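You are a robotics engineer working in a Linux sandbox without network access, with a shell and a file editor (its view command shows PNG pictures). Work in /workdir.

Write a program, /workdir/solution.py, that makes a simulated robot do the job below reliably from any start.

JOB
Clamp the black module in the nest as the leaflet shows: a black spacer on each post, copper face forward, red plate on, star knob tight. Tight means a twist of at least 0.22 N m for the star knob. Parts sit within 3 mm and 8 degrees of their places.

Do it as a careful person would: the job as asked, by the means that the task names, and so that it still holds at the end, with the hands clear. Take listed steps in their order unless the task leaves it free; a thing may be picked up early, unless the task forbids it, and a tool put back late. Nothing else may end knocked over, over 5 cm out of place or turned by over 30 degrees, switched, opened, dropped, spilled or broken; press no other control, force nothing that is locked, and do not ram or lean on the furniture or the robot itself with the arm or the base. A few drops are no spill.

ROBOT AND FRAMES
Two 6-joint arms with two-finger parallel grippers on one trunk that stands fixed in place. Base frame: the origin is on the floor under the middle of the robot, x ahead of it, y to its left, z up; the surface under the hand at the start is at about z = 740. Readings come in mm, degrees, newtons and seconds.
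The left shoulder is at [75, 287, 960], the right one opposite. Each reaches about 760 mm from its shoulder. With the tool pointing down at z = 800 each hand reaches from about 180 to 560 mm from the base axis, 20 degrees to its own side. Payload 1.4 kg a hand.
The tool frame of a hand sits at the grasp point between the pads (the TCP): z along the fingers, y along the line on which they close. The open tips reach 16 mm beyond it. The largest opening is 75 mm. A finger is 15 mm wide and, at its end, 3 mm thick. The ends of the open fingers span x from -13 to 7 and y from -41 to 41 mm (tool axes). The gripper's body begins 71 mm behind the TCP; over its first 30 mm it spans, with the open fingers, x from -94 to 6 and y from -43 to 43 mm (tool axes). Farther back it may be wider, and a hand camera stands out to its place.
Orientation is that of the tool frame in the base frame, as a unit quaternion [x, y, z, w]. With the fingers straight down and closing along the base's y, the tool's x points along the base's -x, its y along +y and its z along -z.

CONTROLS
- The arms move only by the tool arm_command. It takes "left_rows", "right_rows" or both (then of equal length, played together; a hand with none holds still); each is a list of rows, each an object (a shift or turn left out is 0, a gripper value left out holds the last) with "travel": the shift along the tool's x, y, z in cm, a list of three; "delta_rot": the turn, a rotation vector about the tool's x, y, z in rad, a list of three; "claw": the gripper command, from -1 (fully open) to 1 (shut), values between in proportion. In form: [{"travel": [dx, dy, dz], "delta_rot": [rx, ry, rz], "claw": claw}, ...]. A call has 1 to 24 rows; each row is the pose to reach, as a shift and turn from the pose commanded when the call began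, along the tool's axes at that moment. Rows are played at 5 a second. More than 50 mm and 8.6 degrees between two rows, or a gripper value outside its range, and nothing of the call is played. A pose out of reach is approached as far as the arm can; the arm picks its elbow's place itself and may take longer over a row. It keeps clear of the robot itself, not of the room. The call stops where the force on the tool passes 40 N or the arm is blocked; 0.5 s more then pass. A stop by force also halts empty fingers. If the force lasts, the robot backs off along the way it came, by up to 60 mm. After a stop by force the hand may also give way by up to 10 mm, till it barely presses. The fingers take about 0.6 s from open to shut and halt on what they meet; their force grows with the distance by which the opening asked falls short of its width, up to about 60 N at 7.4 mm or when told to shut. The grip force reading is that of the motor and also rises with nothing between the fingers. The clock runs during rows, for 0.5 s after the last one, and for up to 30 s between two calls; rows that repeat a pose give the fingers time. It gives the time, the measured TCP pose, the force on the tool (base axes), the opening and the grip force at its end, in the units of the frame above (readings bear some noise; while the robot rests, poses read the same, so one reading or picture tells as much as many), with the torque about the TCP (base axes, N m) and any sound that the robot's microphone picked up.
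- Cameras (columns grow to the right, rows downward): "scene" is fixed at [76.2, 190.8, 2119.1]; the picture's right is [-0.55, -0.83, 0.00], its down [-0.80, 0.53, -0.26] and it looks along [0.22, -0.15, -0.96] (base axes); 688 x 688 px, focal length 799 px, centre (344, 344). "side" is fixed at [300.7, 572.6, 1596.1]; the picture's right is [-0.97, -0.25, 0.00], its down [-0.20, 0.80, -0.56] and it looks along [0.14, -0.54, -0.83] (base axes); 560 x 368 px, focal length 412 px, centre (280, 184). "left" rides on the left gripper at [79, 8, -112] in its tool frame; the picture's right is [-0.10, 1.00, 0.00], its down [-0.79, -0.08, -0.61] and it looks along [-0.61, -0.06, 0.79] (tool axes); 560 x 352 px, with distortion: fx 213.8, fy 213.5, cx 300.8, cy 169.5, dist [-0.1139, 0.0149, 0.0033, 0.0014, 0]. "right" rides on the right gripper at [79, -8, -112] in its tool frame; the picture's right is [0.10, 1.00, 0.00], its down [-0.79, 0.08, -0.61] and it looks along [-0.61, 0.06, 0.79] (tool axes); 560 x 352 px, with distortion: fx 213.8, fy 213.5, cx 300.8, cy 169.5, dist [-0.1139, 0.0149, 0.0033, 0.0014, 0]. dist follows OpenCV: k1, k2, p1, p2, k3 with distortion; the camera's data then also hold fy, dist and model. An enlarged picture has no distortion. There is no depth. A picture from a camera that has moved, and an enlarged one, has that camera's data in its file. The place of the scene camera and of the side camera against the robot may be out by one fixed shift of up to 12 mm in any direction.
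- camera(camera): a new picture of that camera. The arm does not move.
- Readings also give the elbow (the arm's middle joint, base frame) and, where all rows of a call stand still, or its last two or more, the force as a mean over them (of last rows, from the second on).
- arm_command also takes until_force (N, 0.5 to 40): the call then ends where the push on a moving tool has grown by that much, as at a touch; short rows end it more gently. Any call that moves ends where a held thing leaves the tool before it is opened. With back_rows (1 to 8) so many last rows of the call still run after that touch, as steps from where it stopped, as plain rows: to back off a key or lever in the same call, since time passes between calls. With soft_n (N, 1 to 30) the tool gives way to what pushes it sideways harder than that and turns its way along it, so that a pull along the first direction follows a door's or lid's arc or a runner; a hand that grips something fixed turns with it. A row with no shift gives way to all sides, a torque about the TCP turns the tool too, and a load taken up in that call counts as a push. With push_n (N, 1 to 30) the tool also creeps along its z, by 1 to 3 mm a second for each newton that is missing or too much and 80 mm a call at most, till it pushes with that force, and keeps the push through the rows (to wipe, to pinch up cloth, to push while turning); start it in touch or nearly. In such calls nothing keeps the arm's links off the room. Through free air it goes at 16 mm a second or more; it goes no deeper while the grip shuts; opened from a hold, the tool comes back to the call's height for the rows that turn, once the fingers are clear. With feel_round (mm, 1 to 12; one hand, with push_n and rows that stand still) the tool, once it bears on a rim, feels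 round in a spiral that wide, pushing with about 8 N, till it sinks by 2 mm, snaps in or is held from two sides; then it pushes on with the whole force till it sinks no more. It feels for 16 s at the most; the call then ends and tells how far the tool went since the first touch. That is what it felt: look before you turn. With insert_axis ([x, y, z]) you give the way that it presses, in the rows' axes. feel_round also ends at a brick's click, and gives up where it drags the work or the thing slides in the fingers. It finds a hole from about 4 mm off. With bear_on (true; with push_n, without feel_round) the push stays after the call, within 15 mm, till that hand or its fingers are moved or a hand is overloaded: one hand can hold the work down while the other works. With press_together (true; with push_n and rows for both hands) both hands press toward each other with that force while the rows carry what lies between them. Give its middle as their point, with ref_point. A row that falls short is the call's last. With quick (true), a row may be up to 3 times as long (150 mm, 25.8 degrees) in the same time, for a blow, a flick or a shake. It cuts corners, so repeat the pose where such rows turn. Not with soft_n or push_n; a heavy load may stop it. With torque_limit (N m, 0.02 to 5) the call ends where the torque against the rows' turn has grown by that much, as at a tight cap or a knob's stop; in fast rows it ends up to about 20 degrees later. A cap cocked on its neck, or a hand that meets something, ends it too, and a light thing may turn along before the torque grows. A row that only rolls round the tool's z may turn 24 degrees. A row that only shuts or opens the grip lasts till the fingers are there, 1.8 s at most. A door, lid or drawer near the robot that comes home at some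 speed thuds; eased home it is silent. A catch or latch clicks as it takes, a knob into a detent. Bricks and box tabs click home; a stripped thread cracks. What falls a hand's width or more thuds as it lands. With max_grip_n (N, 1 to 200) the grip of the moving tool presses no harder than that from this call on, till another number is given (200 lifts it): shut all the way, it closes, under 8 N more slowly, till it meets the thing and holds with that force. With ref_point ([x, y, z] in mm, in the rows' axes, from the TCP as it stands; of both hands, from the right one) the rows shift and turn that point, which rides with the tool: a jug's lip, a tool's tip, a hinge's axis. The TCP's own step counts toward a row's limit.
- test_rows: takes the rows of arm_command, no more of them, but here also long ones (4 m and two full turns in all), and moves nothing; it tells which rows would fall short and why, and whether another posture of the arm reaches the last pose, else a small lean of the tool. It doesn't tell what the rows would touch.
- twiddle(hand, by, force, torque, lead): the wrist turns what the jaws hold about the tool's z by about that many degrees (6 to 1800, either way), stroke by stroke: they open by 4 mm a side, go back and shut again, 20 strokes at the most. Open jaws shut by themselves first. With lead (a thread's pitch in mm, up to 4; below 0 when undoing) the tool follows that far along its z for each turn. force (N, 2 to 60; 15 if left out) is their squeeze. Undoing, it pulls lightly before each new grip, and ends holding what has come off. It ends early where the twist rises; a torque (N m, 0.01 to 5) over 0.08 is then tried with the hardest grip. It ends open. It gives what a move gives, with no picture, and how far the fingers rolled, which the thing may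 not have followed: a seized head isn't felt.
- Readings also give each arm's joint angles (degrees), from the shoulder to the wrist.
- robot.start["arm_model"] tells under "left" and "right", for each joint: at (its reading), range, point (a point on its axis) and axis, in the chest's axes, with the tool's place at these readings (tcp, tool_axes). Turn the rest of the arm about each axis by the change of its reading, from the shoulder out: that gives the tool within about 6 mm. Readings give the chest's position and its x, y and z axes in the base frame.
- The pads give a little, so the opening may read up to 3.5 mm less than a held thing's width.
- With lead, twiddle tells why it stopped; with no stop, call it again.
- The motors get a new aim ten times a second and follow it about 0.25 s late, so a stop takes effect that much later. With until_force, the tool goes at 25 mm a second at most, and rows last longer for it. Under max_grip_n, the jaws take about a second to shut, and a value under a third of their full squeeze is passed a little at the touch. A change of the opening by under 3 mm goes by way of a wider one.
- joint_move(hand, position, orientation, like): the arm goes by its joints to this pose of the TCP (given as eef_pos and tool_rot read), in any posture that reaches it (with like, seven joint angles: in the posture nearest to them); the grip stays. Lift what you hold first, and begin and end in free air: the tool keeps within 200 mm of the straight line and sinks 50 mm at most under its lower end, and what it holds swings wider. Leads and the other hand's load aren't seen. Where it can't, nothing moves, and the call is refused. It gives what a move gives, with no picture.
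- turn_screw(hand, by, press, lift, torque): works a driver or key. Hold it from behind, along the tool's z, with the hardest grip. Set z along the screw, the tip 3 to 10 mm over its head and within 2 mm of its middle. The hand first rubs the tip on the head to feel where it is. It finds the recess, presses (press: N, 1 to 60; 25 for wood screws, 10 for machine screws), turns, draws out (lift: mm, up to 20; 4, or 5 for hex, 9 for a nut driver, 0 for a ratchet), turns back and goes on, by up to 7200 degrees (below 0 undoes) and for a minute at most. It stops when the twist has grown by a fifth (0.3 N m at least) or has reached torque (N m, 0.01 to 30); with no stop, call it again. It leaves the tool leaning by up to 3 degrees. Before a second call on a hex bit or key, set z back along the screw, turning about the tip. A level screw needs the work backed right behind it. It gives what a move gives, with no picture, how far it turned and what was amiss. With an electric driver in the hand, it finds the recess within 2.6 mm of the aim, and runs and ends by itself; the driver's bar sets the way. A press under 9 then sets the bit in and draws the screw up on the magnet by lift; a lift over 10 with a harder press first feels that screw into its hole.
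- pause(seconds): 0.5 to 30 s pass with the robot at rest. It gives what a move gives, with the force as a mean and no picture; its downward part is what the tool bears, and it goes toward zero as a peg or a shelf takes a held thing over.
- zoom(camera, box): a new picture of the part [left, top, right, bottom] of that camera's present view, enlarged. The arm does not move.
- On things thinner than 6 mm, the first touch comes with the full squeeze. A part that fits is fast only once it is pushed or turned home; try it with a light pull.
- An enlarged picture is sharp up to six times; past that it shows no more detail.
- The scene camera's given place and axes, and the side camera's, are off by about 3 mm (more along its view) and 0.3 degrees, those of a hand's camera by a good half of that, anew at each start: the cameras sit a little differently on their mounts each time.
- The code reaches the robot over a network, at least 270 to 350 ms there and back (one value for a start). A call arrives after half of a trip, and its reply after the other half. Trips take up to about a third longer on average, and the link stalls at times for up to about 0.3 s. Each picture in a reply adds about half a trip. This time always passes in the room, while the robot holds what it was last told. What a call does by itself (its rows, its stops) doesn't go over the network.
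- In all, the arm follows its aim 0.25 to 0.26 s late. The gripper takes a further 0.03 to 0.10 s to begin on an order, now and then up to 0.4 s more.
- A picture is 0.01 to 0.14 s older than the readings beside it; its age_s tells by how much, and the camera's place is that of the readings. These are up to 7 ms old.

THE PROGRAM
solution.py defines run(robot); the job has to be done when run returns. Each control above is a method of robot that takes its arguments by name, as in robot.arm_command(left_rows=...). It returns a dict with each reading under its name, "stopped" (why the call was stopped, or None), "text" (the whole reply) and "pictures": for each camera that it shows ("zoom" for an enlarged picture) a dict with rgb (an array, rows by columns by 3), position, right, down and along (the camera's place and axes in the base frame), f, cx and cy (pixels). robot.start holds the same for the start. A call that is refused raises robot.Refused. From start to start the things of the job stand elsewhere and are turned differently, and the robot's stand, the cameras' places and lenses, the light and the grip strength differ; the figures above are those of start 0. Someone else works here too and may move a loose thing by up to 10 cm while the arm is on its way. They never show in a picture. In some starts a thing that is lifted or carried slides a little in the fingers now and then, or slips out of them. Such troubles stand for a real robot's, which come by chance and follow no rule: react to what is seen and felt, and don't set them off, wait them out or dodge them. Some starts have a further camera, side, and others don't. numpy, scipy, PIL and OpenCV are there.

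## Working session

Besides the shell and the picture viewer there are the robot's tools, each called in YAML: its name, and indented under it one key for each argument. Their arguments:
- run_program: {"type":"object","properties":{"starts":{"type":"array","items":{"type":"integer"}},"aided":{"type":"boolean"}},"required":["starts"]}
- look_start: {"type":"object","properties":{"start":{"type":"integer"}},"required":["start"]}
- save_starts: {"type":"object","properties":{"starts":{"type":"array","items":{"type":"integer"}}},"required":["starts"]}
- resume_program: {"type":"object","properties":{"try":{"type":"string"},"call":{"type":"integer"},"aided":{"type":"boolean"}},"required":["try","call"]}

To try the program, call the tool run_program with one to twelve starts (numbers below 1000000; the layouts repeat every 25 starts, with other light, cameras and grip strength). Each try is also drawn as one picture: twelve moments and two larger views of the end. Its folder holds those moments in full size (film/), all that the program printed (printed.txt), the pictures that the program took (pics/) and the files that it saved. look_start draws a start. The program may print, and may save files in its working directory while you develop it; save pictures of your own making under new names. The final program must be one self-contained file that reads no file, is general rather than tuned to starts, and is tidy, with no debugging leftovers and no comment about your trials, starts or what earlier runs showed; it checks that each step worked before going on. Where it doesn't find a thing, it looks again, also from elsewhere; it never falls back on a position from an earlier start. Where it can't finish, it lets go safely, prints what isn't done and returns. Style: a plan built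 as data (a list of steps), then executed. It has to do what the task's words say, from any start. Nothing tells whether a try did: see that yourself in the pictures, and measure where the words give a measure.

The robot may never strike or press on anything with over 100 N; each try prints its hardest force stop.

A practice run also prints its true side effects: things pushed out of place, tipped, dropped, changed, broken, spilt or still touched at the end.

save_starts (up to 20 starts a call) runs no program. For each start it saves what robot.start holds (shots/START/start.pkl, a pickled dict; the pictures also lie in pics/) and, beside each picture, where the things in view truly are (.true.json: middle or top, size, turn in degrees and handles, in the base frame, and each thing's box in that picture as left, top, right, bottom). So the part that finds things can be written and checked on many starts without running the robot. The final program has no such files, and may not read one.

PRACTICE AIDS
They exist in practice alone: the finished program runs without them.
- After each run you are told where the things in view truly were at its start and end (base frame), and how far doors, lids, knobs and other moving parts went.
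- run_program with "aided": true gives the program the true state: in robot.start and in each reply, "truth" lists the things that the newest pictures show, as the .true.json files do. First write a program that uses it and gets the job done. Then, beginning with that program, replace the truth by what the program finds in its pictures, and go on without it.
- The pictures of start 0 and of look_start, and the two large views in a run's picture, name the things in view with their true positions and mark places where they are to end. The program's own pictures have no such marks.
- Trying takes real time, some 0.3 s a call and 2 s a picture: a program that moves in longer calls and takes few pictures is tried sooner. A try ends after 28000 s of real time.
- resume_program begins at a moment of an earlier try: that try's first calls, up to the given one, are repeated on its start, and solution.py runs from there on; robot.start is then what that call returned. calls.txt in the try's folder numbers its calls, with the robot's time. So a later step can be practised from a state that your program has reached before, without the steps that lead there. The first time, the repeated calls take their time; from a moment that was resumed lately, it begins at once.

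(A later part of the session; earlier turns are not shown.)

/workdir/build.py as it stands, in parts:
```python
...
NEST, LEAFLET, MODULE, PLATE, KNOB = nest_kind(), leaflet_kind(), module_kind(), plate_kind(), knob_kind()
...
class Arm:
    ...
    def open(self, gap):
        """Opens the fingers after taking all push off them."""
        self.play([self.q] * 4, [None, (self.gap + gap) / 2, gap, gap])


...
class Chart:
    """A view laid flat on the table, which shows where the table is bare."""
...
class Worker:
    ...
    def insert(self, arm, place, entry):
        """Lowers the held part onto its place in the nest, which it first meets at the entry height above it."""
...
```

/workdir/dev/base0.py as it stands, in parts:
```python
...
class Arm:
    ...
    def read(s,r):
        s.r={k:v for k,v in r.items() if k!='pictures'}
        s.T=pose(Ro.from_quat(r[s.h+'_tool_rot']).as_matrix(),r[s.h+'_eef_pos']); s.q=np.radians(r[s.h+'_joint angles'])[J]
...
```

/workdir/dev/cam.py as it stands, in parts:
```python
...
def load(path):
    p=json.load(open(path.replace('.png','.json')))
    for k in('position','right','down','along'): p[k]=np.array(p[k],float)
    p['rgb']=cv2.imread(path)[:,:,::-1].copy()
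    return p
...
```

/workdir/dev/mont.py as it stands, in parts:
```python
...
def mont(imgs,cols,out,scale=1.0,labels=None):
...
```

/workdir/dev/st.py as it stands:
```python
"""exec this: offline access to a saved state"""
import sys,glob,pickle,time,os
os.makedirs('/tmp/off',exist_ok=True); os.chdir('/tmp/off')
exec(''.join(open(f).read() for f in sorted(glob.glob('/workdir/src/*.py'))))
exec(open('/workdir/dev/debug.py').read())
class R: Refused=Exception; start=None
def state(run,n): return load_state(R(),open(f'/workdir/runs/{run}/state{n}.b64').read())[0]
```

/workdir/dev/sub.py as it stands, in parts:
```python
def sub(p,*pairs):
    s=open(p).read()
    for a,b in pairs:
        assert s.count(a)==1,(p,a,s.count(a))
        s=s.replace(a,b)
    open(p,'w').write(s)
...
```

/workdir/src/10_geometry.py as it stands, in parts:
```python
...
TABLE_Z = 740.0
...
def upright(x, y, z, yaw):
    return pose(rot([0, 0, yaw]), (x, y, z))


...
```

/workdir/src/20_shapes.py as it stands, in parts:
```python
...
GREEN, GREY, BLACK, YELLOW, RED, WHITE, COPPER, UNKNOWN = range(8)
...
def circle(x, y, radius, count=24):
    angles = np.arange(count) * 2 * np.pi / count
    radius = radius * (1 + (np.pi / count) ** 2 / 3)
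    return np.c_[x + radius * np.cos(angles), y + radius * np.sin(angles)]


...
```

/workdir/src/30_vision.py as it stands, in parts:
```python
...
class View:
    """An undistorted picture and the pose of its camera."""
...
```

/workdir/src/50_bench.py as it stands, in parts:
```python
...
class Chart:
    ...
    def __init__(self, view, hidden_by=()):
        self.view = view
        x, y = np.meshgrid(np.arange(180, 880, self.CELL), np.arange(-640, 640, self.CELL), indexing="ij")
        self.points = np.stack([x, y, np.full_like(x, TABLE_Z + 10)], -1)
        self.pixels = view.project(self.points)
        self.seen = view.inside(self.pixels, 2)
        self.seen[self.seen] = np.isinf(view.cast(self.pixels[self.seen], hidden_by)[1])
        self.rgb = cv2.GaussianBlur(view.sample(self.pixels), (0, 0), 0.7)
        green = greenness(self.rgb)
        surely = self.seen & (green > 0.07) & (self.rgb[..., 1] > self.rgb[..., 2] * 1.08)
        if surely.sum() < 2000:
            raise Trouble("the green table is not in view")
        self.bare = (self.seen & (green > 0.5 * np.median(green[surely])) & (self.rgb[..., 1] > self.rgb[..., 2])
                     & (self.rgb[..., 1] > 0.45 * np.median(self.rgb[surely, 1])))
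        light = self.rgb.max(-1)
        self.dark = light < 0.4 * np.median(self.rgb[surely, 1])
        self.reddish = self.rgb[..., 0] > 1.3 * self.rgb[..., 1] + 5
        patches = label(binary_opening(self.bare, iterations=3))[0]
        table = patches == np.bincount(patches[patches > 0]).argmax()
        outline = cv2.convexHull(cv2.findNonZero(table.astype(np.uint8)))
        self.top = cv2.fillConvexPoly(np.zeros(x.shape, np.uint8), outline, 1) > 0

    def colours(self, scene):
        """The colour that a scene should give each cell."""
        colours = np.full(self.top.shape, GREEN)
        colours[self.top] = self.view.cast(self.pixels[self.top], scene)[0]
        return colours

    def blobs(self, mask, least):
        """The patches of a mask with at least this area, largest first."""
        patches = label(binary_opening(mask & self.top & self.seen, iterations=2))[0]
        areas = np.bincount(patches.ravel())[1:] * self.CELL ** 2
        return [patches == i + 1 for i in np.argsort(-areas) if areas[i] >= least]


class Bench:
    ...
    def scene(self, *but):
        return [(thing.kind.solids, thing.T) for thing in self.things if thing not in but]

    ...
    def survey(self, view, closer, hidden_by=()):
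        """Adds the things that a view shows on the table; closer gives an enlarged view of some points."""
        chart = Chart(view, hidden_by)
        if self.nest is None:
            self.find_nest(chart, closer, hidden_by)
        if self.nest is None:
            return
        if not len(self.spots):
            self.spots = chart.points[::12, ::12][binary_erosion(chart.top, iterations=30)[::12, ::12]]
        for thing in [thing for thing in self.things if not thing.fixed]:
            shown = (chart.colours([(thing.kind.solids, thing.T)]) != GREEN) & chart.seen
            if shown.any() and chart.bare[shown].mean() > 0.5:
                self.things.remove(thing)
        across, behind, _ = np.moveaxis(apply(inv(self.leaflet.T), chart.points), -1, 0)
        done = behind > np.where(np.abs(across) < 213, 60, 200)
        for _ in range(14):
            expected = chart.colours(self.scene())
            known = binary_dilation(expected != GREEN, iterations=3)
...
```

```bash
cd /workdir; cat src/40_arm.py; cat src/25_parts.py
```

```text
# ---------------------------------------------------------------- cameras and arms

JOINTS, AXES = [0, 1, 3, 4, 5, 6], [2, 1, 1, 1, 0, 2]
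FRICTION = np.array([0.19, 0.75, 0.42, 0.32, 0.31, 0.27]) * DEG
STIFFNESS = np.array([80.0, 80.0, 80.0, 11.0, 11.0, 11.0])
FLEX = np.array([0, 0.05, 0.2, 0.3, 0.6, 0]) * DEG
DOWN = np.diag([-1.0, 1.0, -1.0])
EMPTY = 3.0
LEAST_BEND = 8 * DEG


def pointing(yaw, tilt):
    """Tool axes with the fingers down, leaning away from the hand's camera by tilt."""
    return rot([0, 0, yaw]) @ rot([0, -tilt, 0]) @ DOWN


def eased(count):
    """Fractions of a way that begin and end gently."""
    return (1 - np.cos(np.linspace(0, np.pi, count + 1)[1:])) / 2


class Camera:
    def __init__(self, robot, name):
        self.robot, self.name = robot, name
        picture = robot.start["pictures"][name]
        self.whole = View(picture)
        self.k1, self.k2 = np.asarray(picture.get("dist", (0, 0)))[:2]

    def picture(self, points=None, T=None):
        """A view enlarged to hold the points, for a camera at pose T; with no points, all of it."""
        size = self.whole.size
        middle, half = size / 2, size / 2
        if points is not None:
            local = apply(inv(self.whole.T if T is None else T), points)
            flat = np.clip(local[:, :2] / np.maximum(local[:, 2:], 10), -1.5, 1.5)
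            square = (flat ** 2).sum(1, keepdims=True)
            pixels = self.whole.centre + self.whole.f * flat * (1 + self.k1 * square + self.k2 * square ** 2)
            half = size / 2 * np.clip((np.ptp(pixels, axis=0) / size).max(), 1 / 6, 1)
            middle = np.clip((pixels.min(0) + pixels.max(0)) / 2, half, size - half)
        corners = np.r_[middle - half, middle + half].round().astype(int).tolist()
        return View(self.robot.zoom(camera=self.name, box=corners)["pictures"]["zoom"])


class Chain:
    """Closed-form kinematics of an arm, from the robot's description of it."""

    def __init__(self, model, chest):
        point, axis = np.array(model["point"])[JOINTS] + chest, np.array(model["axis"])[JOINTS]
        tool = pose(Rotation.from_matrix(np.transpose(model["tool_axes"])).as_matrix(), np.add(model["tcp"], chest))
        wrist = point[4] + axis[4] * ((point[5] - point[4]) @ axis[4])
        self.base = np.r_[point[0, :2], point[1, 2]]
        self.offset = norm(np.cross(point[1] - self.base, axis[1]))
        self.links = np.linalg.norm(np.cross(np.diff(np.r_[point[1:4], [wrist]], axis=0), axis[1]), axis=1)
        self.links[2] = norm(np.cross(point[3] - wrist, axis[4]))
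        self.wrist = apply(inv(tool), wrist)
        now = self.joints(tool)
        sense = np.sign([frame[:3, k] @ way for frame, k, way in zip(self.frames(now), AXES, axis)])
        room = (np.array(model["range"]) - np.array(model["at"])[:, None])[JOINTS] * DEG
        self.range = np.sort(now[:, None] + sense[:, None] * room, axis=1)

    def joints(self, T):
        """Joint angles for tool poses (any leading shape); a straight elbow where out of reach."""
        x, z = T[..., :3, 0], T[..., :3, 2]
        wrist = T[..., :3, :3] @ self.wrist + T[..., :3, 3] - self.base
        turn = np.arctan2(wrist[..., 1], wrist[..., 0])
        side = np.stack([-np.sin(turn), np.cos(turn), 0 * turn], -1)
        hand = np.arctan2(z[..., 0] * np.cos(turn) + z[..., 1] * np.sin(turn), z[..., 2]) % (2 * np.pi)
        upper, fore, last = self.links
        out = np.hypot(wrist[..., 0], wrist[..., 1]) - self.offset - last * np.sin(hand)
        up = wrist[..., 2] - last * np.cos(hand)
        span = out ** 2 + up ** 2
        elbow = np.arccos(np.clip((span - upper ** 2 - fore ** 2) / (2 * upper * fore), -1, 1))
        shoulder = np.arctan2(out, up) - np.arctan2(fore * np.sin(elbow), upper + fore * np.cos(elbow))
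        pivot = np.cross(side, z)
        roll = np.arctan2((np.cross(pivot, x) * z).sum(-1), (pivot * x).sum(-1))
        swing = -np.arcsin(np.clip((z * side).sum(-1), -1, 1))
        return np.stack([turn, shoulder, elbow, hand - shoulder - elbow, swing, roll], -1)

    def frames(self, q):
        """The frame after each joint; the last one is the tool's."""
        steps = [self.base, (self.offset, 0, 0)] + [(0, 0, length) for length in self.links] + [(0, 0, 0)]
        frames = [np.eye(4)]
        for step, axis, angle in zip(steps, np.eye(3)[AXES], q):
            frames.append(frames[-1] @ pose(rot(axis * angle), step))
        return frames[1:] + [frames[-1] @ shift(*-self.wrist)]

    def tool(self, q):
        return self.frames(q)[-1]

    def load(self, q):
        """The torque of the arm's weight about each joint, in N m."""
        frames = self.frames(q)
        weights = [(2, 12.0, frames[2][:3, 3]), (3, 8.0, frames[3][:3, 3]), (4, 6.0, frames[4][:3, 3]),
                   (5, 7.0, apply(frames[6], (-40, 0, -95)))]
        torque = np.zeros(6)
        for joint, axis in ((1, 1), (2, 1), (3, 1), (4, 0)):
            lever = sum(weight * (at - frames[joint][:3, 3]) for beyond, weight, at in weights if beyond > joint)
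            torque[joint] = (lever[0] * frames[joint][1, axis] - lever[1] * frames[joint][0, axis]) / 1000
        return torque

    def slack(self, q):
        """Degrees to the nearest limit of any joint or to a straight elbow."""
        limits = np.minimum(q - self.range[:, 0], self.range[:, 1] - q).min(-1)
        return np.minimum(limits, 0.75 * (q[..., 2] - 6 * DEG)) / DEG


class Arm:
    """One arm, steered by where its tool truly is rather than by where it is read."""

    def __init__(self, robot, name):
        self.robot, self.name = robot, name
        self.chain = Chain(robot.start["arm_model"][name], np.array(robot.start["chest position"]))
        self.camera = Camera(robot, name)
        self.errors = np.r_[np.zeros(9), FLEX]
        self.sightings, self.failed_at = [], []
        self.held, self.grip, self.first_grip, self.shut = None, np.eye(4), np.eye(4), False
        self.read(robot.start)
        self.forget_command()
        self.given_mount = inv(self.chain.tool(self.q)) @ self.camera.whole.T
        self.mount = self.given_mount

    def read(self, reply):
        rotation = Rotation.from_quat(reply[self.name + "_tool_rot"]).as_matrix()
        self.q = self.chain.joints(pose(rotation, reply[self.name + "_eef_pos"]))
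        self.gap = float(reply[self.name + "_finger_gap"])
        self.force, self.moment = np.array(reply[self.name + "_wrist_force"]), np.array(reply[self.name + "_moment"])

    def forget_command(self):
        """Takes the readings for the command, which is only roughly right until the next jump."""
        self.command, self.asked, self.command_known = self.q.copy(), self.chain.tool(self.q), False

    def truly(self, q, errors=None):
        """The tool's true pose at these readings; errors are a shift, joint offsets and flex."""
        errors = self.errors if errors is None else errors
        return shift(*errors[:3]) @ self.chain.tool(q + errors[3:9] + errors[9:] * self.chain.load(q))

    @property
    def T(self):
        return self.truly(self.q)

    def roughly(self, T):
        """Readings for many true poses, with the flex of a middling posture."""
        return self.chain.joints(shift(*-self.errors[:3]) @ T) - self.errors[3:9] - self.errors[9:] * (0, 9, 4, 0, 0, 0)

    def readings(self, T):
        q = self.roughly(T)
        return q + self.errors[9:] * ((0, 9, 4, 0, 0, 0) - self.chain.load(q))

    def calibrate(self):
        """Fits the arm's errors to its sightings: readings, each with the camera's true pose."""
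        usual, sigma = np.r_[np.zeros(9), FLEX], np.r_[10, 10, 10, np.full(6, 2 * DEG), FLEX * 0.6 + 1e-6]

        def misses(scaled):
            errors = usual + scaled * sigma
            off = [between(self.truly(q, errors), T @ inv(self.mount)) / spread(1, 0.3) for q, T in self.sightings]
            return np.concatenate(off + [scaled])

        self.errors = usual + sigma * least_squares(misses, (self.errors - usual) / sigma, loss="soft_l1", f_scale=2).x

    def look(self, points=None):
        view = self.camera.picture(points, self.T @ self.mount)
        self.q = self.chain.joints(view.given @ inv(self.given_mount))
        view.T = self.T @ self.mount
        return view

    def bearing(self, command):
        """The tool pose to ask for, so that the held part's weight draws the soft joints to this command."""
        if self.held is not None:
            frames = self.chain.frames(command)
            middle, weight = (frames[-1] @ self.grip)[:3, 3], (0, 0, -self.held.kind.weight)
            torque = [np.cross(middle - F[:3, 3], weight) @ F[:3, axis] / 1000 for F, axis in zip(frames, AXES)]
            command = command - torque / STIFFNESS
        return self.chain.tool(command)

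    def play(self, commands, gaps=None, **options):
        """Runs through these joint commands and openings."""
        gaps = [None] * len(commands) if gaps is None else np.broadcast_to(gaps, len(commands))
        steps, last = [], self.command
        for command, gap in zip(commands, gaps):
            command = command + np.array([0, -0.5, 1, -0.5, 0, 0]) * max(LEAST_BEND - command[2], 0)
            way = between(self.chain.tool(last), self.chain.tool(command))
            count = 1 + int(max(norm(way[:3]) / 36, norm(way[3:]) / (7.4 * DEG)))
            steps += [(last + (command - last) * (i + 1) / count, gap) for i in range(count)]
            last = command
        for first in range(0, len(steps), 24):
            rows = []
            for command, gap in steps[first:first + 24]:
                way = between(self.asked, self.bearing(command))
                rows.append({"travel": (way[:3] / 10).tolist(), "delta_rot": way[3:].tolist()})
                if gap is not None:
                    rows[-1]["claw"], self.shut = float(np.clip(1 - gap / 37.5, -1, 1)), gap == 0
            reply = self.robot.arm_command(**{self.name + "_rows": rows}, **options)
            self.read(reply)
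            self.command, self.asked = command, self.bearing(command)
            if reply["stopped"]:
                self.forget_command()
                raise Trouble(f"the {self.name} arm {reply['stopped']}")
            if "out of reach" in reply["text"]:
                short = norm(between(self.chain.tool(self.q), self.asked)[:3])
                note("SHORT", short)
                self.forget_command()
                if short > 20:
                    raise Trouble(f"the {self.name} arm falls short of its aim")
            if self.held is not None and self.gap < EMPTY:
                raise Trouble(f"the {self.held.kind.name} has slipped out")

    def jump(self, q):
        """Goes by the joints to these readings, which also settles what is commanded."""
        T = self.chain.tool(q)
        self.read(self.robot.joint_move(hand=self.name, position=T[:3, 3].tolist(),
                                        orientation=Rotation.from_matrix(T[:3, :3]).as_quat().tolist()))
        self.command, self.asked, self.command_known = q, T, True

    def leading(self, path):
        """Commands that run ahead of a path of readings by the joints' friction."""
        lead, at, commands = self.command - self.q, self.q, []
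        short = np.abs(np.subtract(path, at)).max(0) < 2 * DEG
        proven = np.clip(lead, -2.5 * FRICTION, 2.5 * FRICTION) * short
        for q in path:
            moves, way = np.abs(q - at) > 0.06 * DEG, np.sign(q - at)
            lead = np.where(moves, way * np.where(proven * way > 0.8 * FRICTION, proven * way, FRICTION), lead)
            at = np.where(moves, q, at)
            commands.append(at + lead)
        return commands

    def follow(self, poses, gaps=None, **options):
        self.play(self.leading([self.readings(T) for T in poses]), gaps, **options)

    def line(self, goal, step=15.0, gap=None):
        """Moves the tool straight to a true pose, at about step mm a row."""
        start = self.T
        way = between(start, goal)
        count = 1 + int(max(norm(way[:3]) / step, norm(way[3:]) / (5 * DEG)) + 0.7)
        self.follow([start @ nudge(way * part) for part in eased(count)], gap)

    def reach(self, goal, tolerance, step=8.0):
        for _ in range(2):
            if norm(self.T[:3, 3] - goal[:3, 3]) > tolerance:
                self.line(goal, step)

    def trim(self, point, goal):
        """Brings a point of the tool over its goal with the wrist alone, shaking off its friction."""
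        def misses(q):
            T = self.truly(q)
            return np.r_[(apply(T, point) - apply(goal, point))[:2], rotvec(T[:3, :3] @ goal[:3, :3].T)[2] / DEG]

        command, shake = self.q.copy(), np.r_[0, 0, 0, 1.8 * FRICTION[3:]]
        for _ in range(3):
            now = misses(self.q)
            if norm(now) < 0.7:
                return
            slopes = np.transpose([(misses(self.q + 1e-4 * np.eye(6)[i]) - now) / 1e-4 for i in (3, 4, 5)])
            command = command - np.r_[0, 0, 0, np.linalg.solve(slopes, now)]
            self.play([command + shake * size for size in (1, -0.9, 0.8, -0.7, 0.6, -0.5, 0.4, -0.3, 0)])

    def wiggle(self, size):
        """Circles with the wrist about what is commanded, in a spiral of up to size degrees."""
        phase = np.arange(1, 21) * np.pi / 3.5
        swing = np.c_[np.zeros((20, 3)), np.cos(phase), np.sin(phase), 1.5 * np.sin(phase * 0.6)]
        self.play(list(self.command + swing * np.linspace(0.5, 1, 20)[:, None] * size * DEG) + [self.command])

    def open(self, gap):
        """Opens the fingers after taking all push off them."""
        self.play([self.q] * 4, [None, (self.gap + gap) / 2, gap, gap])


# ---------------------------------------------------------------- the things of the job
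# Each has its origin under its middle. The nest's x runs along it and its y to the back;
# a part has the nest's axes once it is in place.

DECK = 36.0
POSTS = [(x, y) for y in (29.0, -29.0) for x in (-65.0, 65.0)]
POST_TOP = DECK + 27.5
STUD, STUD_TOP = (0.0, 18.0), DECK + 39.5
POCKET = (0.0, -18.0, 10.0)
PLATE_TOP = DECK + 22
THREAD_LENGTH, PITCH = 6.7, 1.25


class Kind:
    """What a thing looks like (solids), the room it takes (bulk), its symmetry (period) and its weight (N).

    Its rests are its poses on level ground: upright, and after each of its falls (rotation vectors in degrees).
    Let go within steady degrees of a rest, it comes to that rest.
    """

    def __init__(self, name, solids, bulk, period=2 * np.pi, weight=0.0, falls=(), steady=4):
        self.name, self.solids, self.bulk, self.period = name, solids, bulk, period
        self.weight, self.steady = weight, steady * DEG
        self.corners = np.concatenate([s.points for s in bulk])
        self.height = self.corners[:, 2].max()
        self.radius = np.linalg.norm(self.corners[:, :2], axis=1).max()
        self.middle = np.array([0, 0, self.height / 2])
        self.rests = [np.eye(4)] + [self.grounded(fall) for fall in falls]

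    def grounded(self, degrees):
        """The pose in which it touches level ground when turned by this rotation vector."""
        R = rot(np.multiply(degrees, DEG))
        return pose(R, -np.r_[(R @ self.middle)[:2], (self.corners @ R[2]).min()])

    def shows_yaw(self, T):
        return self.period > 0 or tilt_of(T) > 0.1

    def rest(self, T):
        """The rest that a pose comes nearest to."""
        return max(self.rests, key=lambda rest: rest[2, :3] @ T[2, :3])

    def footing(self, T):
        """The level pose of the ground under a thing at pose T."""
        ground = T @ inv(self.rest(T))
        return upright(*ground[:3, 3], yaw_of(ground))

    def levelled(self, T):
        """A measured pose made level, unless it is clearly askew."""
        return self.footing(T) @ self.rest(T) if tilt_of(T @ inv(self.rest(T))) < self.steady else T

    def settled(self, T):
        """A measured pose set on the table, unless it clearly lies on something else."""
        T = self.levelled(T)
        above = self.heights(T).min() - TABLE_Z
        return shift(z=-above) @ T if above < 12 else T

    def heights(self, T):
        return apply(T, self.corners)[:, 2]

    def turned(self, T, degrees):
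        """A pose turned about the thing's middle by a rotation vector in the base's axes."""
        R, middle = rot(np.multiply(degrees, DEG)), apply(T, self.middle)
        return pose(R, middle - R @ middle) @ T


def nest_kind():
    def pin(x, y, radius, top):
        rings = ((radius, DECK), (radius, top - 3), (radius - 1.2, top))
        return Solid([(u, v, z) for r, z in rings for u, v in circle(x, y, r, 12)], GREY)

    pins = [pin(x, y, 3, POST_TOP) for x, y in POSTS] + [pin(*STUD, 4, STUD_TOP)]
    solids = [box((-100, 100), (-54.9, 54.9), (7.2, 7.3), GREY), box((-78, 78), (-44.6, 44), (7.3, DECK), GREY),
              box((-50.7, 50.7), (-33.6, -2.5), (DECK - 1, DECK + 0.02), BLACK),
              box((-55, 55), (-44.7, -43.6), (16.5, 28.4), YELLOW)]
    walls = [box(xs, ys, (0, DECK), GREY) for xs, ys in (((-78, -49), (-44, 44)), ((49, 78), (-44, 44)),
                                                        ((-78, 78), (-44.6, -32)), ((-78, 78), (-4, 44)))]
    return Kind("nest", solids + pins, [box((-100, 100), (-55, 55), (0, 8), GREY)] + walls + pins)


def leaflet_kind():
    def board(y0, y1, z0, z1, colour, half=210):
        return Solid([(x, y + z * 0.51, z) for x in (-half, half) for y in (y0, y1) for z in (z0, z1)], colour)

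    solids = [board(0, 2, 0, 100, WHITE), board(0, 2, 100, 265, UNKNOWN), box((-210, 210), (3, 193), (0, 3), UNKNOWN)]
    bulk = [board(-2, 12, 0, 265, UNKNOWN, 215), board(0, 200, 0, 265, UNKNOWN, 170),
            box((-212, 212), (0, 195), (0, 4), UNKNOWN)]
    return Kind("leaflet", solids, bulk)


def module_kind():
    solids = [box((-45, 45), (-8.5, 10.3), (0, 41.75), BLACK, bevel=0.9),
              box((-41.2, 41.2), (-7, 8.2), (40, 41.9), WHITE),
              box((31.65, 45.1), (-9.4, -2.5), (8, 41.85), WHITE),
              box((-44.7, 31.9), (-9.35, -8.3), (35.9, 41.3), WHITE),
              box((-45.05, 31.55), (-9.4, -8.4), (2.9, 35.9), COPPER)]
    falls = [(180, 0, 0), (90, 0, 0), (-90, 0, 0), (0, 90, 0), (0, -90, 0)]
    return Kind("module", solids, [box((-45, 45), (-10, 10), (0, 42), BLACK)], weight=0.55, falls=falls)


def plate_kind():
    holes = [(x, y, 4) for x, y in POSTS] + [(*STUD, 5)]
    solids = [box((-78, 78), (-39.9, 39.9), (0, 6), RED, holes=holes), box((-30, 30), (-15, -5), (6, 21), RED)]
    return Kind("plate", solids, solids, weight=1.8)


def knob_kind():
    lobe = np.array([(20.1, 1.5), (18.6, 3.9), (12.8, 7.4)])
    lobe = np.r_[lobe, lobe * (1, -1)]
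    lobes = [prism(np.r_[lobe, -lobe] @ rot([0, 0, k * np.pi / 3])[:2, :2].T, 22, 34, BLACK) for k in range(3)]
    shank = prism(circle(0, 0, 10.3), 3.5, 22, BLACK)
    solids = lobes + [shank, prism(circle(0, 0, 10.3), 0, 3.5, UNKNOWN)]
    bulk = [prism(circle(0, 0, 10.3, 8), 0, 22, BLACK), prism(circle(0, 0, 19, 12), 22, 34, BLACK)]
    return Kind("knob", solids, bulk, np.pi / 3, weight=0.25, falls=[(70, 0, 0), (90, 0, 0)])


NEST, LEAFLET, MODULE, PLATE, KNOB = nest_kind(), leaflet_kind(), module_kind(), plate_kind(), knob_kind()
SPACER = Kind("spacer", [prism(circle(0, 0, 11, 32), 0, 15.8, BLACK)], [prism(circle(0, 0, 11, 12), 0, 16, BLACK)],
              period=0.0, falls=[(90, 0, 0)], steady=40)
TRUNK = Kind("trunk", [], [box((-100, 163), (-600, 600), (600, 893), UNKNOWN)])
NEEDED = {NEST: 1, SPACER: 4, MODULE: 1, PLATE: 1, KNOB: 1}


def fingers(gap, colour=BLACK, pad=0.0):
    """The two fingers in the tool frame, grown by pad."""
    tip = [(5.2, 0, 16), (5.2, 2.6, 16), (-5.5, 0, 16), (-5.5, 2.6, 16), (5.7, 0, 14.5), (5.7, 3, 14.5), (-14.2, 0, 6)]
    middle = list(itertools.product((5.6, -28.2), (0.35, 7.6), (-11.2,)))
    root = list(itertools.product((6, -75), (5.4, 24.3), (-52,)))
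    grow = pad * np.r_[np.eye(3), -np.eye(3)]
    pieces = [(np.array(points)[:, None] + grow).reshape(-1, 3) + (0, gap / 2, 0)
              for points in (tip + middle, middle + root)]
    return [Solid(points * (1, side, 1), colour) for side in (-1, 1) for points in pieces]
```

```bash
cd /workdir; cat dev/chart.py; cat dev/sub.py; cat dev/mont.py; ls dev; ls shots | tr '\n' ' '; sed -n '/\[347\]/,$p' runs/045_start65/log.txt | cut -c1-150 | head -60
```

```text
exec(open('/workdir/dev/st.py').read())
ims=[]
for a in sys.argv[1:]:
    s,cam=(a+':scene').split(':')[:2]; st=pickle.load(open(f'/workdir/shots/{s}/start.pkl','rb')); c=Chart(View(st['pictures'][cam]))
    im=np.clip(c.rgb,0,255).astype(np.uint8); m=im.copy(); m[c.bare]=(0,200,0); m[c.top&~c.bare]=m[c.top&~c.bare]//2+(120,0,0)
    ims.append(np.hstack([im[::-1,::-1],m[::-1,::-1]]))
cv2.imwrite('/tmp/m.png',np.vstack(ims)[:,:,::-1])
def sub(p,*pairs):
    s=open(p).read()
    for a,b in pairs:
        assert s.count(a)==1,(p,a,s.count(a))
        s=s.replace(a,b)
    open(p,'w').write(s)
def block(p,start,end,new):
    s=open(p).read(); assert s.count(start)==1,(start,s.count(start))
    a=s.index(start); b=s.index(end,a) if end else len(s)
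    open(p,'w').write(s[:a]+new+s[b:])
import sys,cv2,numpy as np
def mont(imgs,cols,out,scale=1.0,labels=None):
    imgs=[cv2.imread(i) if isinstance(i,str) else i for i in imgs]
    if scale!=1: imgs=[cv2.resize(i,None,fx=scale,fy=scale,interpolation=cv2.INTER_AREA if scale<1 else cv2.INTER_CUBIC) for i in imgs]
    h=max(i.shape[0] for i in imgs); w=max(i.shape[1] for i in imgs)
    rows=(len(imgs)+cols-1)//cols
    M=np.zeros((rows*h,cols*w,3),np.uint8)
    for k,i in enumerate(imgs):
        r,c=divmod(k,cols); M[r*h:r*h+i.shape[0],c*w:c*w+i.shape[1]]=i
        if labels: cv2.putText(M,str(labels[k]),(c*w+4,r*h+16),cv2.FONT_HERSHEY_SIMPLEX,0.5,(0,255,255),1,cv2.LINE_AA)
    cv2.imwrite(out,M)
if __name__=='__main__':
    out,cols,scale=sys.argv[1],int(sys.argv[2]),float(sys.argv[3])
    mont(sys.argv[4:],cols,out,scale,[ '/'.join(s.split('/')[-3:]).replace('/pics','') for s in sys.argv[4:]])
ba.py
base0.py
cam.py
chart.py
cont.py
debug.py
far.py
final.py
handpics.py
kin.py
layouts.pkl
layouts.py
lib.py
mk.py
mont.py
nest_hand.py
nest_scene.py
p1.py
p10.py
p11.py
p12.py
p13.py
p14.py
p15.py
p2.py
p3.py
p4.py
p5.py
p6.py
p7.py
p8.py
p9.py
p_survey.py
pic.py
reach.py
reach2.py
refit_module.py
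regress.py
resurvey.py
shuffle.py
st.py
stat.py
sub.py
0 1 10 11 12 121 13 14 15 16 17 18 19 2 20 21 22 23 24 3 4 5 6 7 8 9 [347]  fit 127 sight_held 0.92 73 [ 0.4  0.2 -0.3  0.  -0.1  0. ]
[347]  fit 128 sight_held 0.95 73 [ 0.8  0.1 -0.5  0.  -0.3  0. ]
[347] seen [3.7 2.8 8.4] [-3.2  1.2  2.6]
[349]  fit 129 sight_held 0.98 79 [-0.2 -0.9 -0.5 -0.2  0.1 -0. ]
[350]  fit 130 sight_nest 0.87 315 [-0.4  0.7  1.  -0.  -0.1  0.1]
[353]  fit 131 sight_nest 0.87 318 [-1.5  0.7 -0.7  0.  -0.1  0.3]
[353] above [-1.2 -1.8 17.3] [-2.9 -1.2]
[356] trimmed [ 0.1  0.9 18.7]
[357] down [-2.1  0.8  8.3] [ 1.6 -1.7  4.7]
[358] wiggled [-0.8  2.8  8.6] [ 5.1 -3.4  4.6]
[359]  fit 132 sight_held 0.97 78 [ 0.2  0.3 -0.5  0.1 -0.  -0. ]
[359] seen [-1.   3.1  8.1] [ 5.1 -3.4  4.6]
[361]  fit 133 sight_held 0.94 72 [-0.   0.1 -0.5  0.1 -0.  -0. ]
[361]  fit 134 sight_held 0.94 75 [ 0.3  0.1 -0.6  0.1 -0.1 -0. ]
[362]  fit 135 sight_nest 0.85 317 [ 0.6  0.2  0.7 -0.   0.1 -0.1]
[364]  fit 136 sight_nest 0.87 313 [ 0.2 -0.7 -0.7 -0.1  0.  -0.1]
[364] above [-1.1 -0.3 16.6] [-0.9  0.2]
[364] trimmed [-0.2 -0.5 16.6]
[365] down [-0.3  1.7  8.4] [ 2.7 -1.8  4.7]
[366] wiggled [2.4 4.7 8.8] [ 2.1 -1.7  3.3]
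[367]  fit 137 sight_held 0.95 72 [-0.1  0.6 -0.8  0.1  0.   0. ]
[367]  fit 138 sight_held 0.92 72 [ 0.   0.6 -0.9  0.  -0.   0. ]
[367] seen [1.8 4.9 8. ] [ 2.1 -1.7  3.3]
[369]  fit 139 sight_held 0.93 75 [-0.  -0.3 -0.4 -0.1 -0.   0. ]
[369]  fit 140 sight_held 0.91 73 [ 0.1 -0.3 -0.4 -0.2 -0.1 -0. ]
[370]  fit 141 sight_nest 0.82 289 [ 0.2  0.4  0.8 -0.   0.  -0. ]
[373]  fit 142 sight_nest 0.89 325 [ 0.  -0.6 -1.1  0.1 -0.1  0.1]
[373] above [-2.  -3.1 16.6] [-0.8 -3.4]
[374] trimmed [-0. -0. 18.]
[375] down [ 0.1 -1.7  4.3] [ 0.3 -1.4  1.2]
[376] down [ 0.1 -0.8  1.1] [ 1.5 -1.2  3.6]
[377]  fit 143 sight_held 0.97 78 [ 0.6  0.6 -0.9  0.3 -0.1 -0.1]
[377] seen [-0.1  0.   0.3] [ 1.5 -1.2  3.6]
[380]  fit 144 sight_nest 0.88 325 [-1.4  1.1  1.2 -0.1 -0.4 -0.1]
[380]  fit 145 confirm 0.97 39 [ 0.4 -0.8 -0.1  0.3  0.1 -0.3]
[380]  fit 146 confirm 0.52 22 [-0.3 -0.2 -0.3  0.  -0.1 -0.7]
[380]  fit 147 confirm 0.63 26 [-0.  -0.1  0.1 -0.1  0.1  0.5]
[380] confirm [-0.1 -0.9 -0.1] 0.97 39 0.94
[380] STEP 8 tighten the star knob
[380] STATE 8
[382]  fit 148 sight_nest 0.92 426 [-0.3  0.   0.6 -0.2 -0.1 -0.3]
[385] twist 0 60.0 59.43 0.1 38.3 [-0.5  0.3 -3.1]
[387] twist 1 60.0 59.38 0.15 38.2 [ 0.6  0.8 -2. ]
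[389] twist 2 60.0 59.56 0.1 38.8 [ 0.2  0.8 -1.1]
[391] twist 3 60.0 59.47 0.1 39.3 [ 0.2  1.2 -0.7]
[393] twist 4 60.0 59.6 0.12 39.2 [ 1.   1.9 -1.2]
[395] twist 5 60.0 59.69 0.08 39.3 [ 0.4  0.9 -1.5]
[397] twist 6 60.0 59.73 0.08 39.3 [ 0.7  1.5 -2. ]
[399] twist 7 60.0 59.47 0.11 39.3 [ 0.5  1.7 -1.2]
[401] twist 8 60.0 59.6 0.08 38.8 [ 0.7  1.3 -1.5]
[403] twist 9 60.0 59.8 0.11 38.4 [ 0.5  1.1 -1.7]
[405] twist 10 60.0 59.43 0.11 38.3 [ 1.   1.8 -1.8]
[407] twist 11 60.0 59.81 0.1 37.5 [ 0.1  1.2 -1.6]
[409] twist 12 60.0 59.46 0.02 37.1 [ 0.9  1.5 -2.2]
[411] twist 13 60.0 59.79 0.09 36.4 [ 1.   1.4 -2.3]
[413] twist 14 60.0 59.68 0.1 35.7 [ 0.6  1.3 -1.8]
[415] twist 15 60.0 59.43 0.14 35.1 [ 0.4  1.2 -1.6]
[417] twist 16 60.0 59.7 0.09 36.2 [ 0.8  1.9 -1.7]
[419] twist 17 60.0 59.6 0.09 37.1 [ 0.7  1.4 -1.5]
[421] twist 18 60.0 59.55 0.1 37.5 [ 0.8  1.4 -2. ]
```

```bash
cd /workdir; export OMP_NUM_THREADS=1; cat > /tmp/t1.py <<'E'
exec(open('/workdir/dev/st.py').read())
from mont import mont
from scipy.ndimage import binary_fill_holes
ims=[];labs=[]
for s in [121,10,0,3,7,15,21,13,18,5,23,12]:
    st=pickle.load(open(f'/workdir/shots/{s}/start.pkl','rb')); c=Chart(View(st['pictures']['scene']))
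    im=np.clip(c.rgb,0,255).astype(np.uint8); m=im.copy(); m[c.bare]=(0,200,0); m[c.top&~c.bare]=m[c.top&~c.bare]//2+(120,0,0)
    ims.append(np.vstack([im[::-1,::-1],m[::-1,::-1]])[:,:,::-1].copy()); labs.append(s)
mont(ims,4,'/tmp/m.png',0.6,labs)
E
python3 /tmp/t1.py; cat dev/st.py
```

```text
"""exec this: offline access to a saved state"""
import sys,glob,pickle,time,os
os.makedirs('/tmp/off',exist_ok=True); os.chdir('/tmp/off')
exec(''.join(open(f).read() for f in sorted(glob.glob('/workdir/src/*.py'))))
exec(open('/workdir/dev/debug.py').read())
class R: Refused=Exception; start=None
def state(run,n): return load_state(R(),open(f'/workdir/runs/{run}/state{n}.b64').read())[0]Traceback (most recent call last):
  File "/tmp/t1.py", line 2, in <module>
    from mont import mont
ModuleNotFoundError: No module named 'mont'
```

View /tmp/m.png

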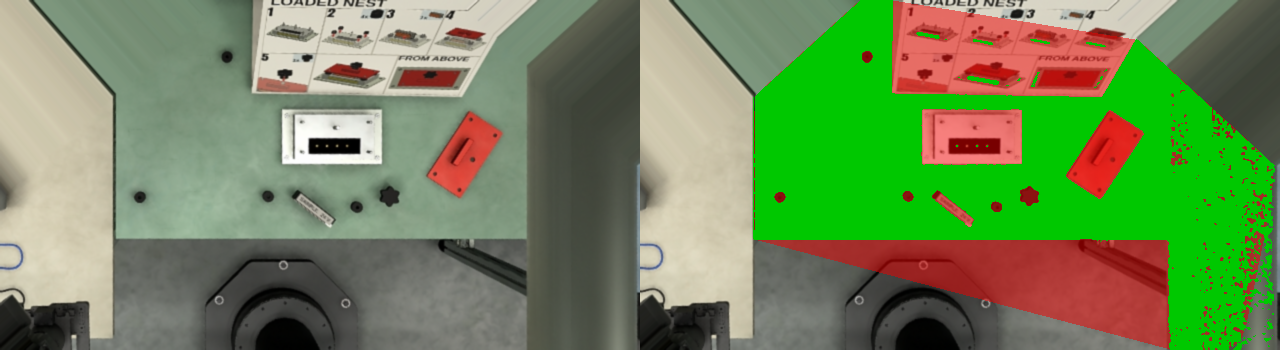

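```bash
cd /workdir; export OMP_NUM_THREADS=1; sed -i 's/^from mont/sys.path.insert(0,"\/workdir\/dev")\nfrom mont/' /tmp/t1.py; python3 /tmp/t1.py
```

```text
(no output)
```

View /tmp/m.png

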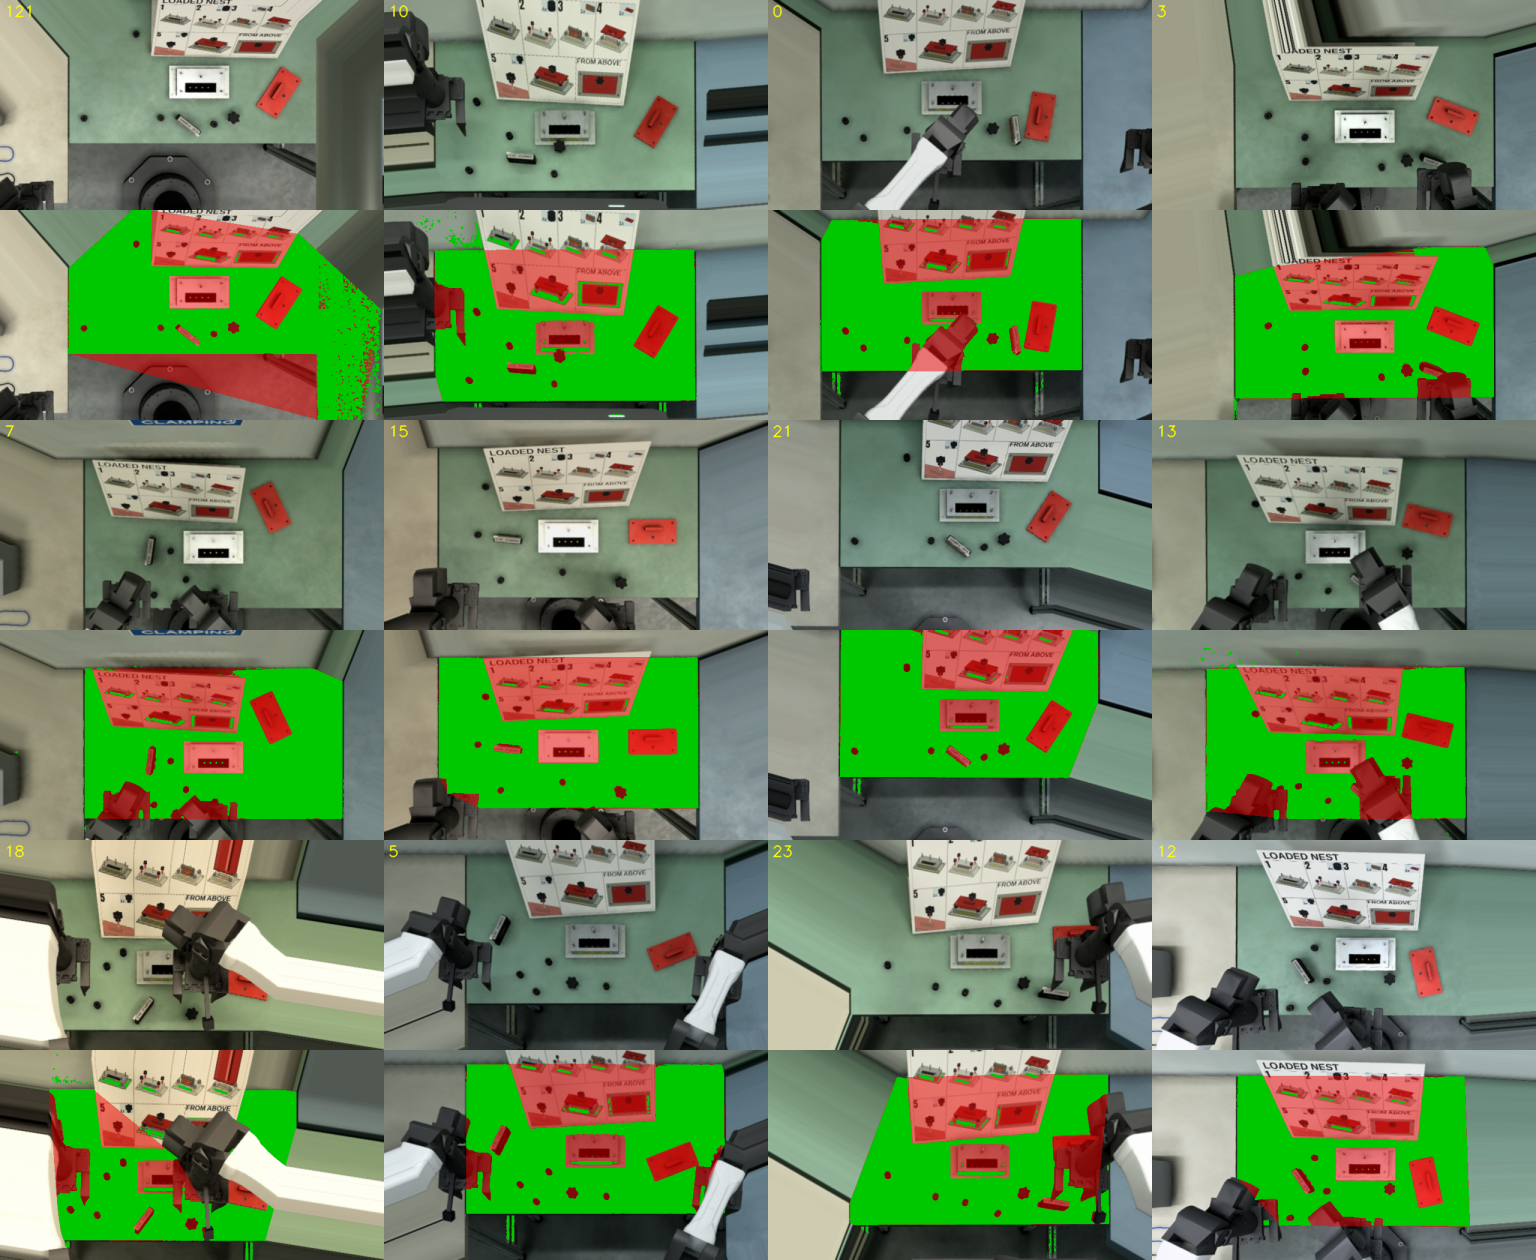

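```bash
cd /workdir; export OMP_NUM_THREADS=1; sed -n 1,30p src/10_geometry.py; cat > /tmp/e1.py <<'E'
exec(open('/workdir/dev/sub.py').read())
sub('/workdir/src/50_bench.py',
("""        light = self.rgb.max(-1)
""","""        self.plainly_bare = self.bare & (green > 0.7 * np.median(green[surely]))
        light = self.rgb.max(-1)
"""),
("""    def blobs(self, mask, least):
""","""    def spots(self, scene):
        \"\"\"A grid of places that lie at least 60 mm within what is plainly table, or covered by a scene.\"\"\"
        covered = binary_dilation(self.colours(scene) != GREEN, iterations=6)
        ground = binary_fill_holes(binary_opening(self.plainly_bare | covered, iterations=2)) & self.top
        return self.points[::12, ::12][binary_erosion(ground, iterations=30)[::12, ::12]]

    def blobs(self, mask, least):
"""),
("""            self.spots = chart.points[::12, ::12][binary_erosion(chart.top, iterations=30)[::12, ::12]]
""","""            self.spots = chart.spots(self.scene())
"""))
E
python3 /tmp/e1.py; cat dev/resurvey.py | head -30; cat dev/shuffle.py
```

```text
"""Clamps the black module in the nest: four spacers, the module, the red plate and the star knob.

The parts are found by fitting their shapes to the pictures. Each arm learns its own errors from views
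of the nest, and every pick and insertion is then steered and checked by the camera on the hand.
"""
import itertools
from collections import namedtuple
from contextlib import suppress

import cv2
import numpy as np
from scipy.ndimage import binary_dilation, binary_erosion, binary_opening, label, maximum_filter
from scipy.optimize import least_squares
from scipy.spatial import ConvexHull
from scipy.spatial.transform import Rotation

DEG = np.pi / 180
TABLE_Z = 740.0


class Trouble(Exception):
    """A step did not work; the text says what was seen or felt."""


# ---------------------------------------------------------------- poses (4 x 4, mm)

def rot(vector):
    return cv2.Rodrigues(np.asarray(vector, float))[0]


"""usage: resurvey.py run state clock : replays one survey (the zoom at that clock and the ones after it)"""
exec(open('/workdir/dev/lib.py').read())
import base64,zlib
from pic import pic
os.makedirs('/tmp/rs',exist_ok=True); os.chdir('/tmp/rs'); exec(open('/workdir/dev/debug.py').read()); Fit=_Fit
class R: Refused=Exception; start=None
def replay(run,st,clock,verbose=True):
    w,_=load_state(R,open(f'/workdir/runs/{run}/state{st}.b64').read())
    L={int(l.split()[0]):l for l in open(f'/workdir/runs/{run}/calls.txt') if l[0].isdigit()}
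    while L[clock].split()[3]!='zoom': clock+=1
    p0=np.array(load(pic(run,clock))['position']); G=View(load(pic(run,clock))).given; arm=None if p0[2]>1400 else min(w.arms,key=lambda a:norm(between(a.chain.tool(a.chain.joints(G@inv(a.given_mount)))@a.given_mount,G))+1e3*(a.chain.slack(a.chain.joints(G@inv(a.given_mount)))<0)+(a is not w.busy)*.5); cam=arm.name if arm else 'scene'
    def view(c):
        v=View(load(pic(run,c)))
        if arm: arm.q=arm.chain.joints(v.given@inv(arm.given_mount)); v.T=arm.T@arm.mount
        return v
    whole=view(clock); zooms=[]
    while L.get(clock+1+len(zooms),'0 0 0 0').split()[3]=='zoom': zooms.append(view(clock+1+len(zooms)))
    def closer(points):
        ok=[z for z in zooms if z.inside(z.project(points),-3).mean()>.97]
        return max(ok,key=lambda z:z.f) if ok else whole
    ims=[]; b=w.bench; loc=b.locate
    def locate(view,kind,guess,*a,**k):
        t0=time.time(); fit,ag=loc(view,kind,guess,*a,**k)
        if verbose: print('  ',kind.name,guess[:2,3].round(),'->',fit.T[:3,3].round(),fit.T[2,:3].round(1),f'share {fit.share:.2f} n {fit.count} agrees {ag:.2f} {time.time()-t0:.1f}s')
        if fit.count: ims.append(cv2.resize(draw(view,[fit],k=1),None,fx=420/view.size[0],fy=420/view.size[0],interpolation=cv2.INTER_AREA))
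        return fit,ag
    b.locate=locate
    before=list(b.things); t0=time.time()
    b.survey(whole,closer,[(fingers(60,UNKNOWN,6.0),arm.T)] if arm else ())
    print(run,cam,clock,len(zooms),f'{time.time()-t0:.0f}s',[(t.kind.name,t.T[:3,3].round().tolist(),t.T[2,:3].round(2).tolist()) for t in b.things if t not in before],'missing',[k.name for k in b.missing()])
"""planner only: share of shuffled layouts in which some part has no way to its place.  usage: shuffle.py srcdir seed count"""
import sys,glob,pickle,time
exec(''.join(open(f).read() for f in sorted(glob.glob(sys.argv[1]+'/*.py'))))
def note(*a): pass
np.set_printoptions(suppress=True,precision=1,linewidth=170)
L=pickle.load(open('/workdir/dev/layouts.pkl','rb')); K={'spacer':SPACER,'module':MODULE,'plate':PLATE,'knob':KNOB}
class R: Refused=Exception
r=R(); r.start=pickle.load(open('/workdir/shots/21/start.pkl','rb')); arms=Worker(r).arms
rng=np.random.default_rng(int(sys.argv[2]))
pool={k:[np.subtract(c,o['nest']) for o in L.values() for kk,c,_ in o['parts'] if kk==k] for k in K}
def bench(nest,leaf):
    b=Bench(); b.nest=Thing(NEST,upright(*nest,TABLE_Z,-np.pi/2),True); b.leaflet=Thing(LEAFLET,leaf,True); b.things=[b.nest,b.leaflet]
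    b.spots=np.array([(nest[0]+x,nest[1]+y,750) for x in range(-150,230,24) for y in range(-340,360,24)],float); return b
def real(lay):
    o=L[lay]; b=bench(o['nest'],o['leaflet'])
    for k,c,yaw in o['parts']: b.things.append(Thing(K[k],upright(*c,TABLE_Z,yaw*DEG)))
    return b
def shuffled():
    o,p=L[rng.integers(25)],L[rng.integers(25)]; nest=o['nest']; leaf=shift(*(nest-p['nest']))@p['leaflet']; b=bench(nest,leaf)
    for k in ['plate','module','knob']+['spacer']*4:
        while True:
            c=pool[k][rng.integers(len(pool[k]))]+rng.normal(0,18,2); T=upright(*(nest+c),TABLE_Z,rng.uniform(-np.pi,np.pi)); pts=apply(T,filled(K[k].bulk,8)); l=apply(inv(leaf),pts)
            if b.room(pts)>12 and -195<c[0]<170 and not((abs(l[:,0])<222)&(l[:,1]>-12)).any(): break
        b.things.append(Thing(K[k],T))
    return b
def play(b):
    out=[]
    for step in build_plan()[1:8]:
        kind,place=step.arguments[:2]; early=step.arguments[3] if len(step.arguments)>3 else 0; goal=b.nest.T@shift(*place)@shift(z=early)
        for _ in range(7):
            t=choose(b,arms,b.loose(kind),goal); tilt=np.arccos(-(t.thing.T@t.grip)[2,2])/DEG
            h=kind is SPACER and t.cost>EASY and choose_hook(b,arms,t.thing)
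            if h: out.append(f'HOOK{h[0].name[0].upper()}:{t.cost:.0f}'); t.thing.T=drawn(t.thing.T@h[2],FOLLOWS*DRAW)@t.thing.T; continue
            if not np.isfinite(t.cost):
                out.append(f'FAIL:{kind.name}{t.thing.T[:2,3].round()}{apply(inv(b.leaflet.T),t.thing.T[:3,3])[:2].round()}y{yaw_of(t.thing.T)/DEG:.0f}'); t.thing.T,t.thing.fixed=goal,True; break
            out.append(f'{kind.name[0]}{t.arm.name[0].upper()}{tilt:.0f}:{t.cost:.0f}'+('' if t.final else '>')); t.thing.T=t.goal
            if t.final: t.thing.T,t.thing.fixed=shift(z=-early)@t.goal,True; break
        else: out.append('LOOP'); t.thing.T,t.thing.fixed=goal,True
    knob=next(t for t in b.things if t.kind is KNOB); seat=b.nest.T@shift(*STUD,PLATE_TOP)
    o={a:stroke_costs(b,a,knob,seat) for a in arms}; a=min(o,key=lambda a:o[a].min()); g=GRIPS[KNOB].T[np.unravel_index(o[a].argmin(),o[a].shape)]
    out.append(('T' if np.isfinite(o[a].min()) else 'FAIL:T')+f'{a.name[0].upper()}{np.arccos(-g[2,2])/DEG:.0f}:{o[a].min():.0f}')
    return out
if int(sys.argv[3])==0:
    for lay in range(25): t0=time.time(); print(lay,*play(real(lay)),f'{time.time()-t0:.0f}s',flush=True)
else:
    bad=0
    for i in range(int(sys.argv[3])):
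        b=shuffled(); o=play(b); f=[x for x in o if x[:4] in('FAIL','LOOP')]
        if f: bad+=1; print(i,b.nest.T[:2,3],*f,flush=True)
    print('bad',bad,'of',sys.argv[3])
```

```bash
cd /workdir; export OMP_NUM_THREADS=1; nproc; sed -i 's/^from scipy.ndimage import binary_dilation, binary_erosion, binary_opening/from scipy.ndimage import binary_dilation, binary_erosion, binary_fill_holes, binary_opening/' src/10_geometry.py; cat > /tmp/t2.py <<'E'
exec(open('/workdir/dev/st.py').read())
sys.path.insert(0,"/workdir/dev")
from mont import mont
L=pickle.load(open('/workdir/dev/layouts.pkl','rb'))
ims=[];labs=[]
for s in [121]+list(range(25)):
    st=pickle.load(open(f'/workdir/shots/{s}/start.pkl','rb')); c=Chart(View(st['pictures']['scene'])); o=L[s%25]
    scene=[(NEST.solids,upright(*o['nest'],TABLE_Z,-np.pi/2)),(LEAFLET.solids,o['leaflet'])]
    new=c.spots(scene); old=c.points[::12, ::12][binary_erosion(c.top, iterations=30)[::12, ::12]]
    im=np.clip(c.rgb,0,255).astype(np.uint8)
    for P,col,r in ((old,(255,0,0),2),(new,(255,255,0),3)):
        for x,y,_ in P: cv2.circle(im,(int((y+640)/2),int((x-180)/2)),r,col,-1)
    ims.append(im[::-1,::-1,::-1].copy()); labs.append(f'{s} {len(new)}/{len(old)}')
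mont(ims[:24],4,'/tmp/m.png',0.6,labs)
E
python3 /tmp/t2.py
```

```text
1
```

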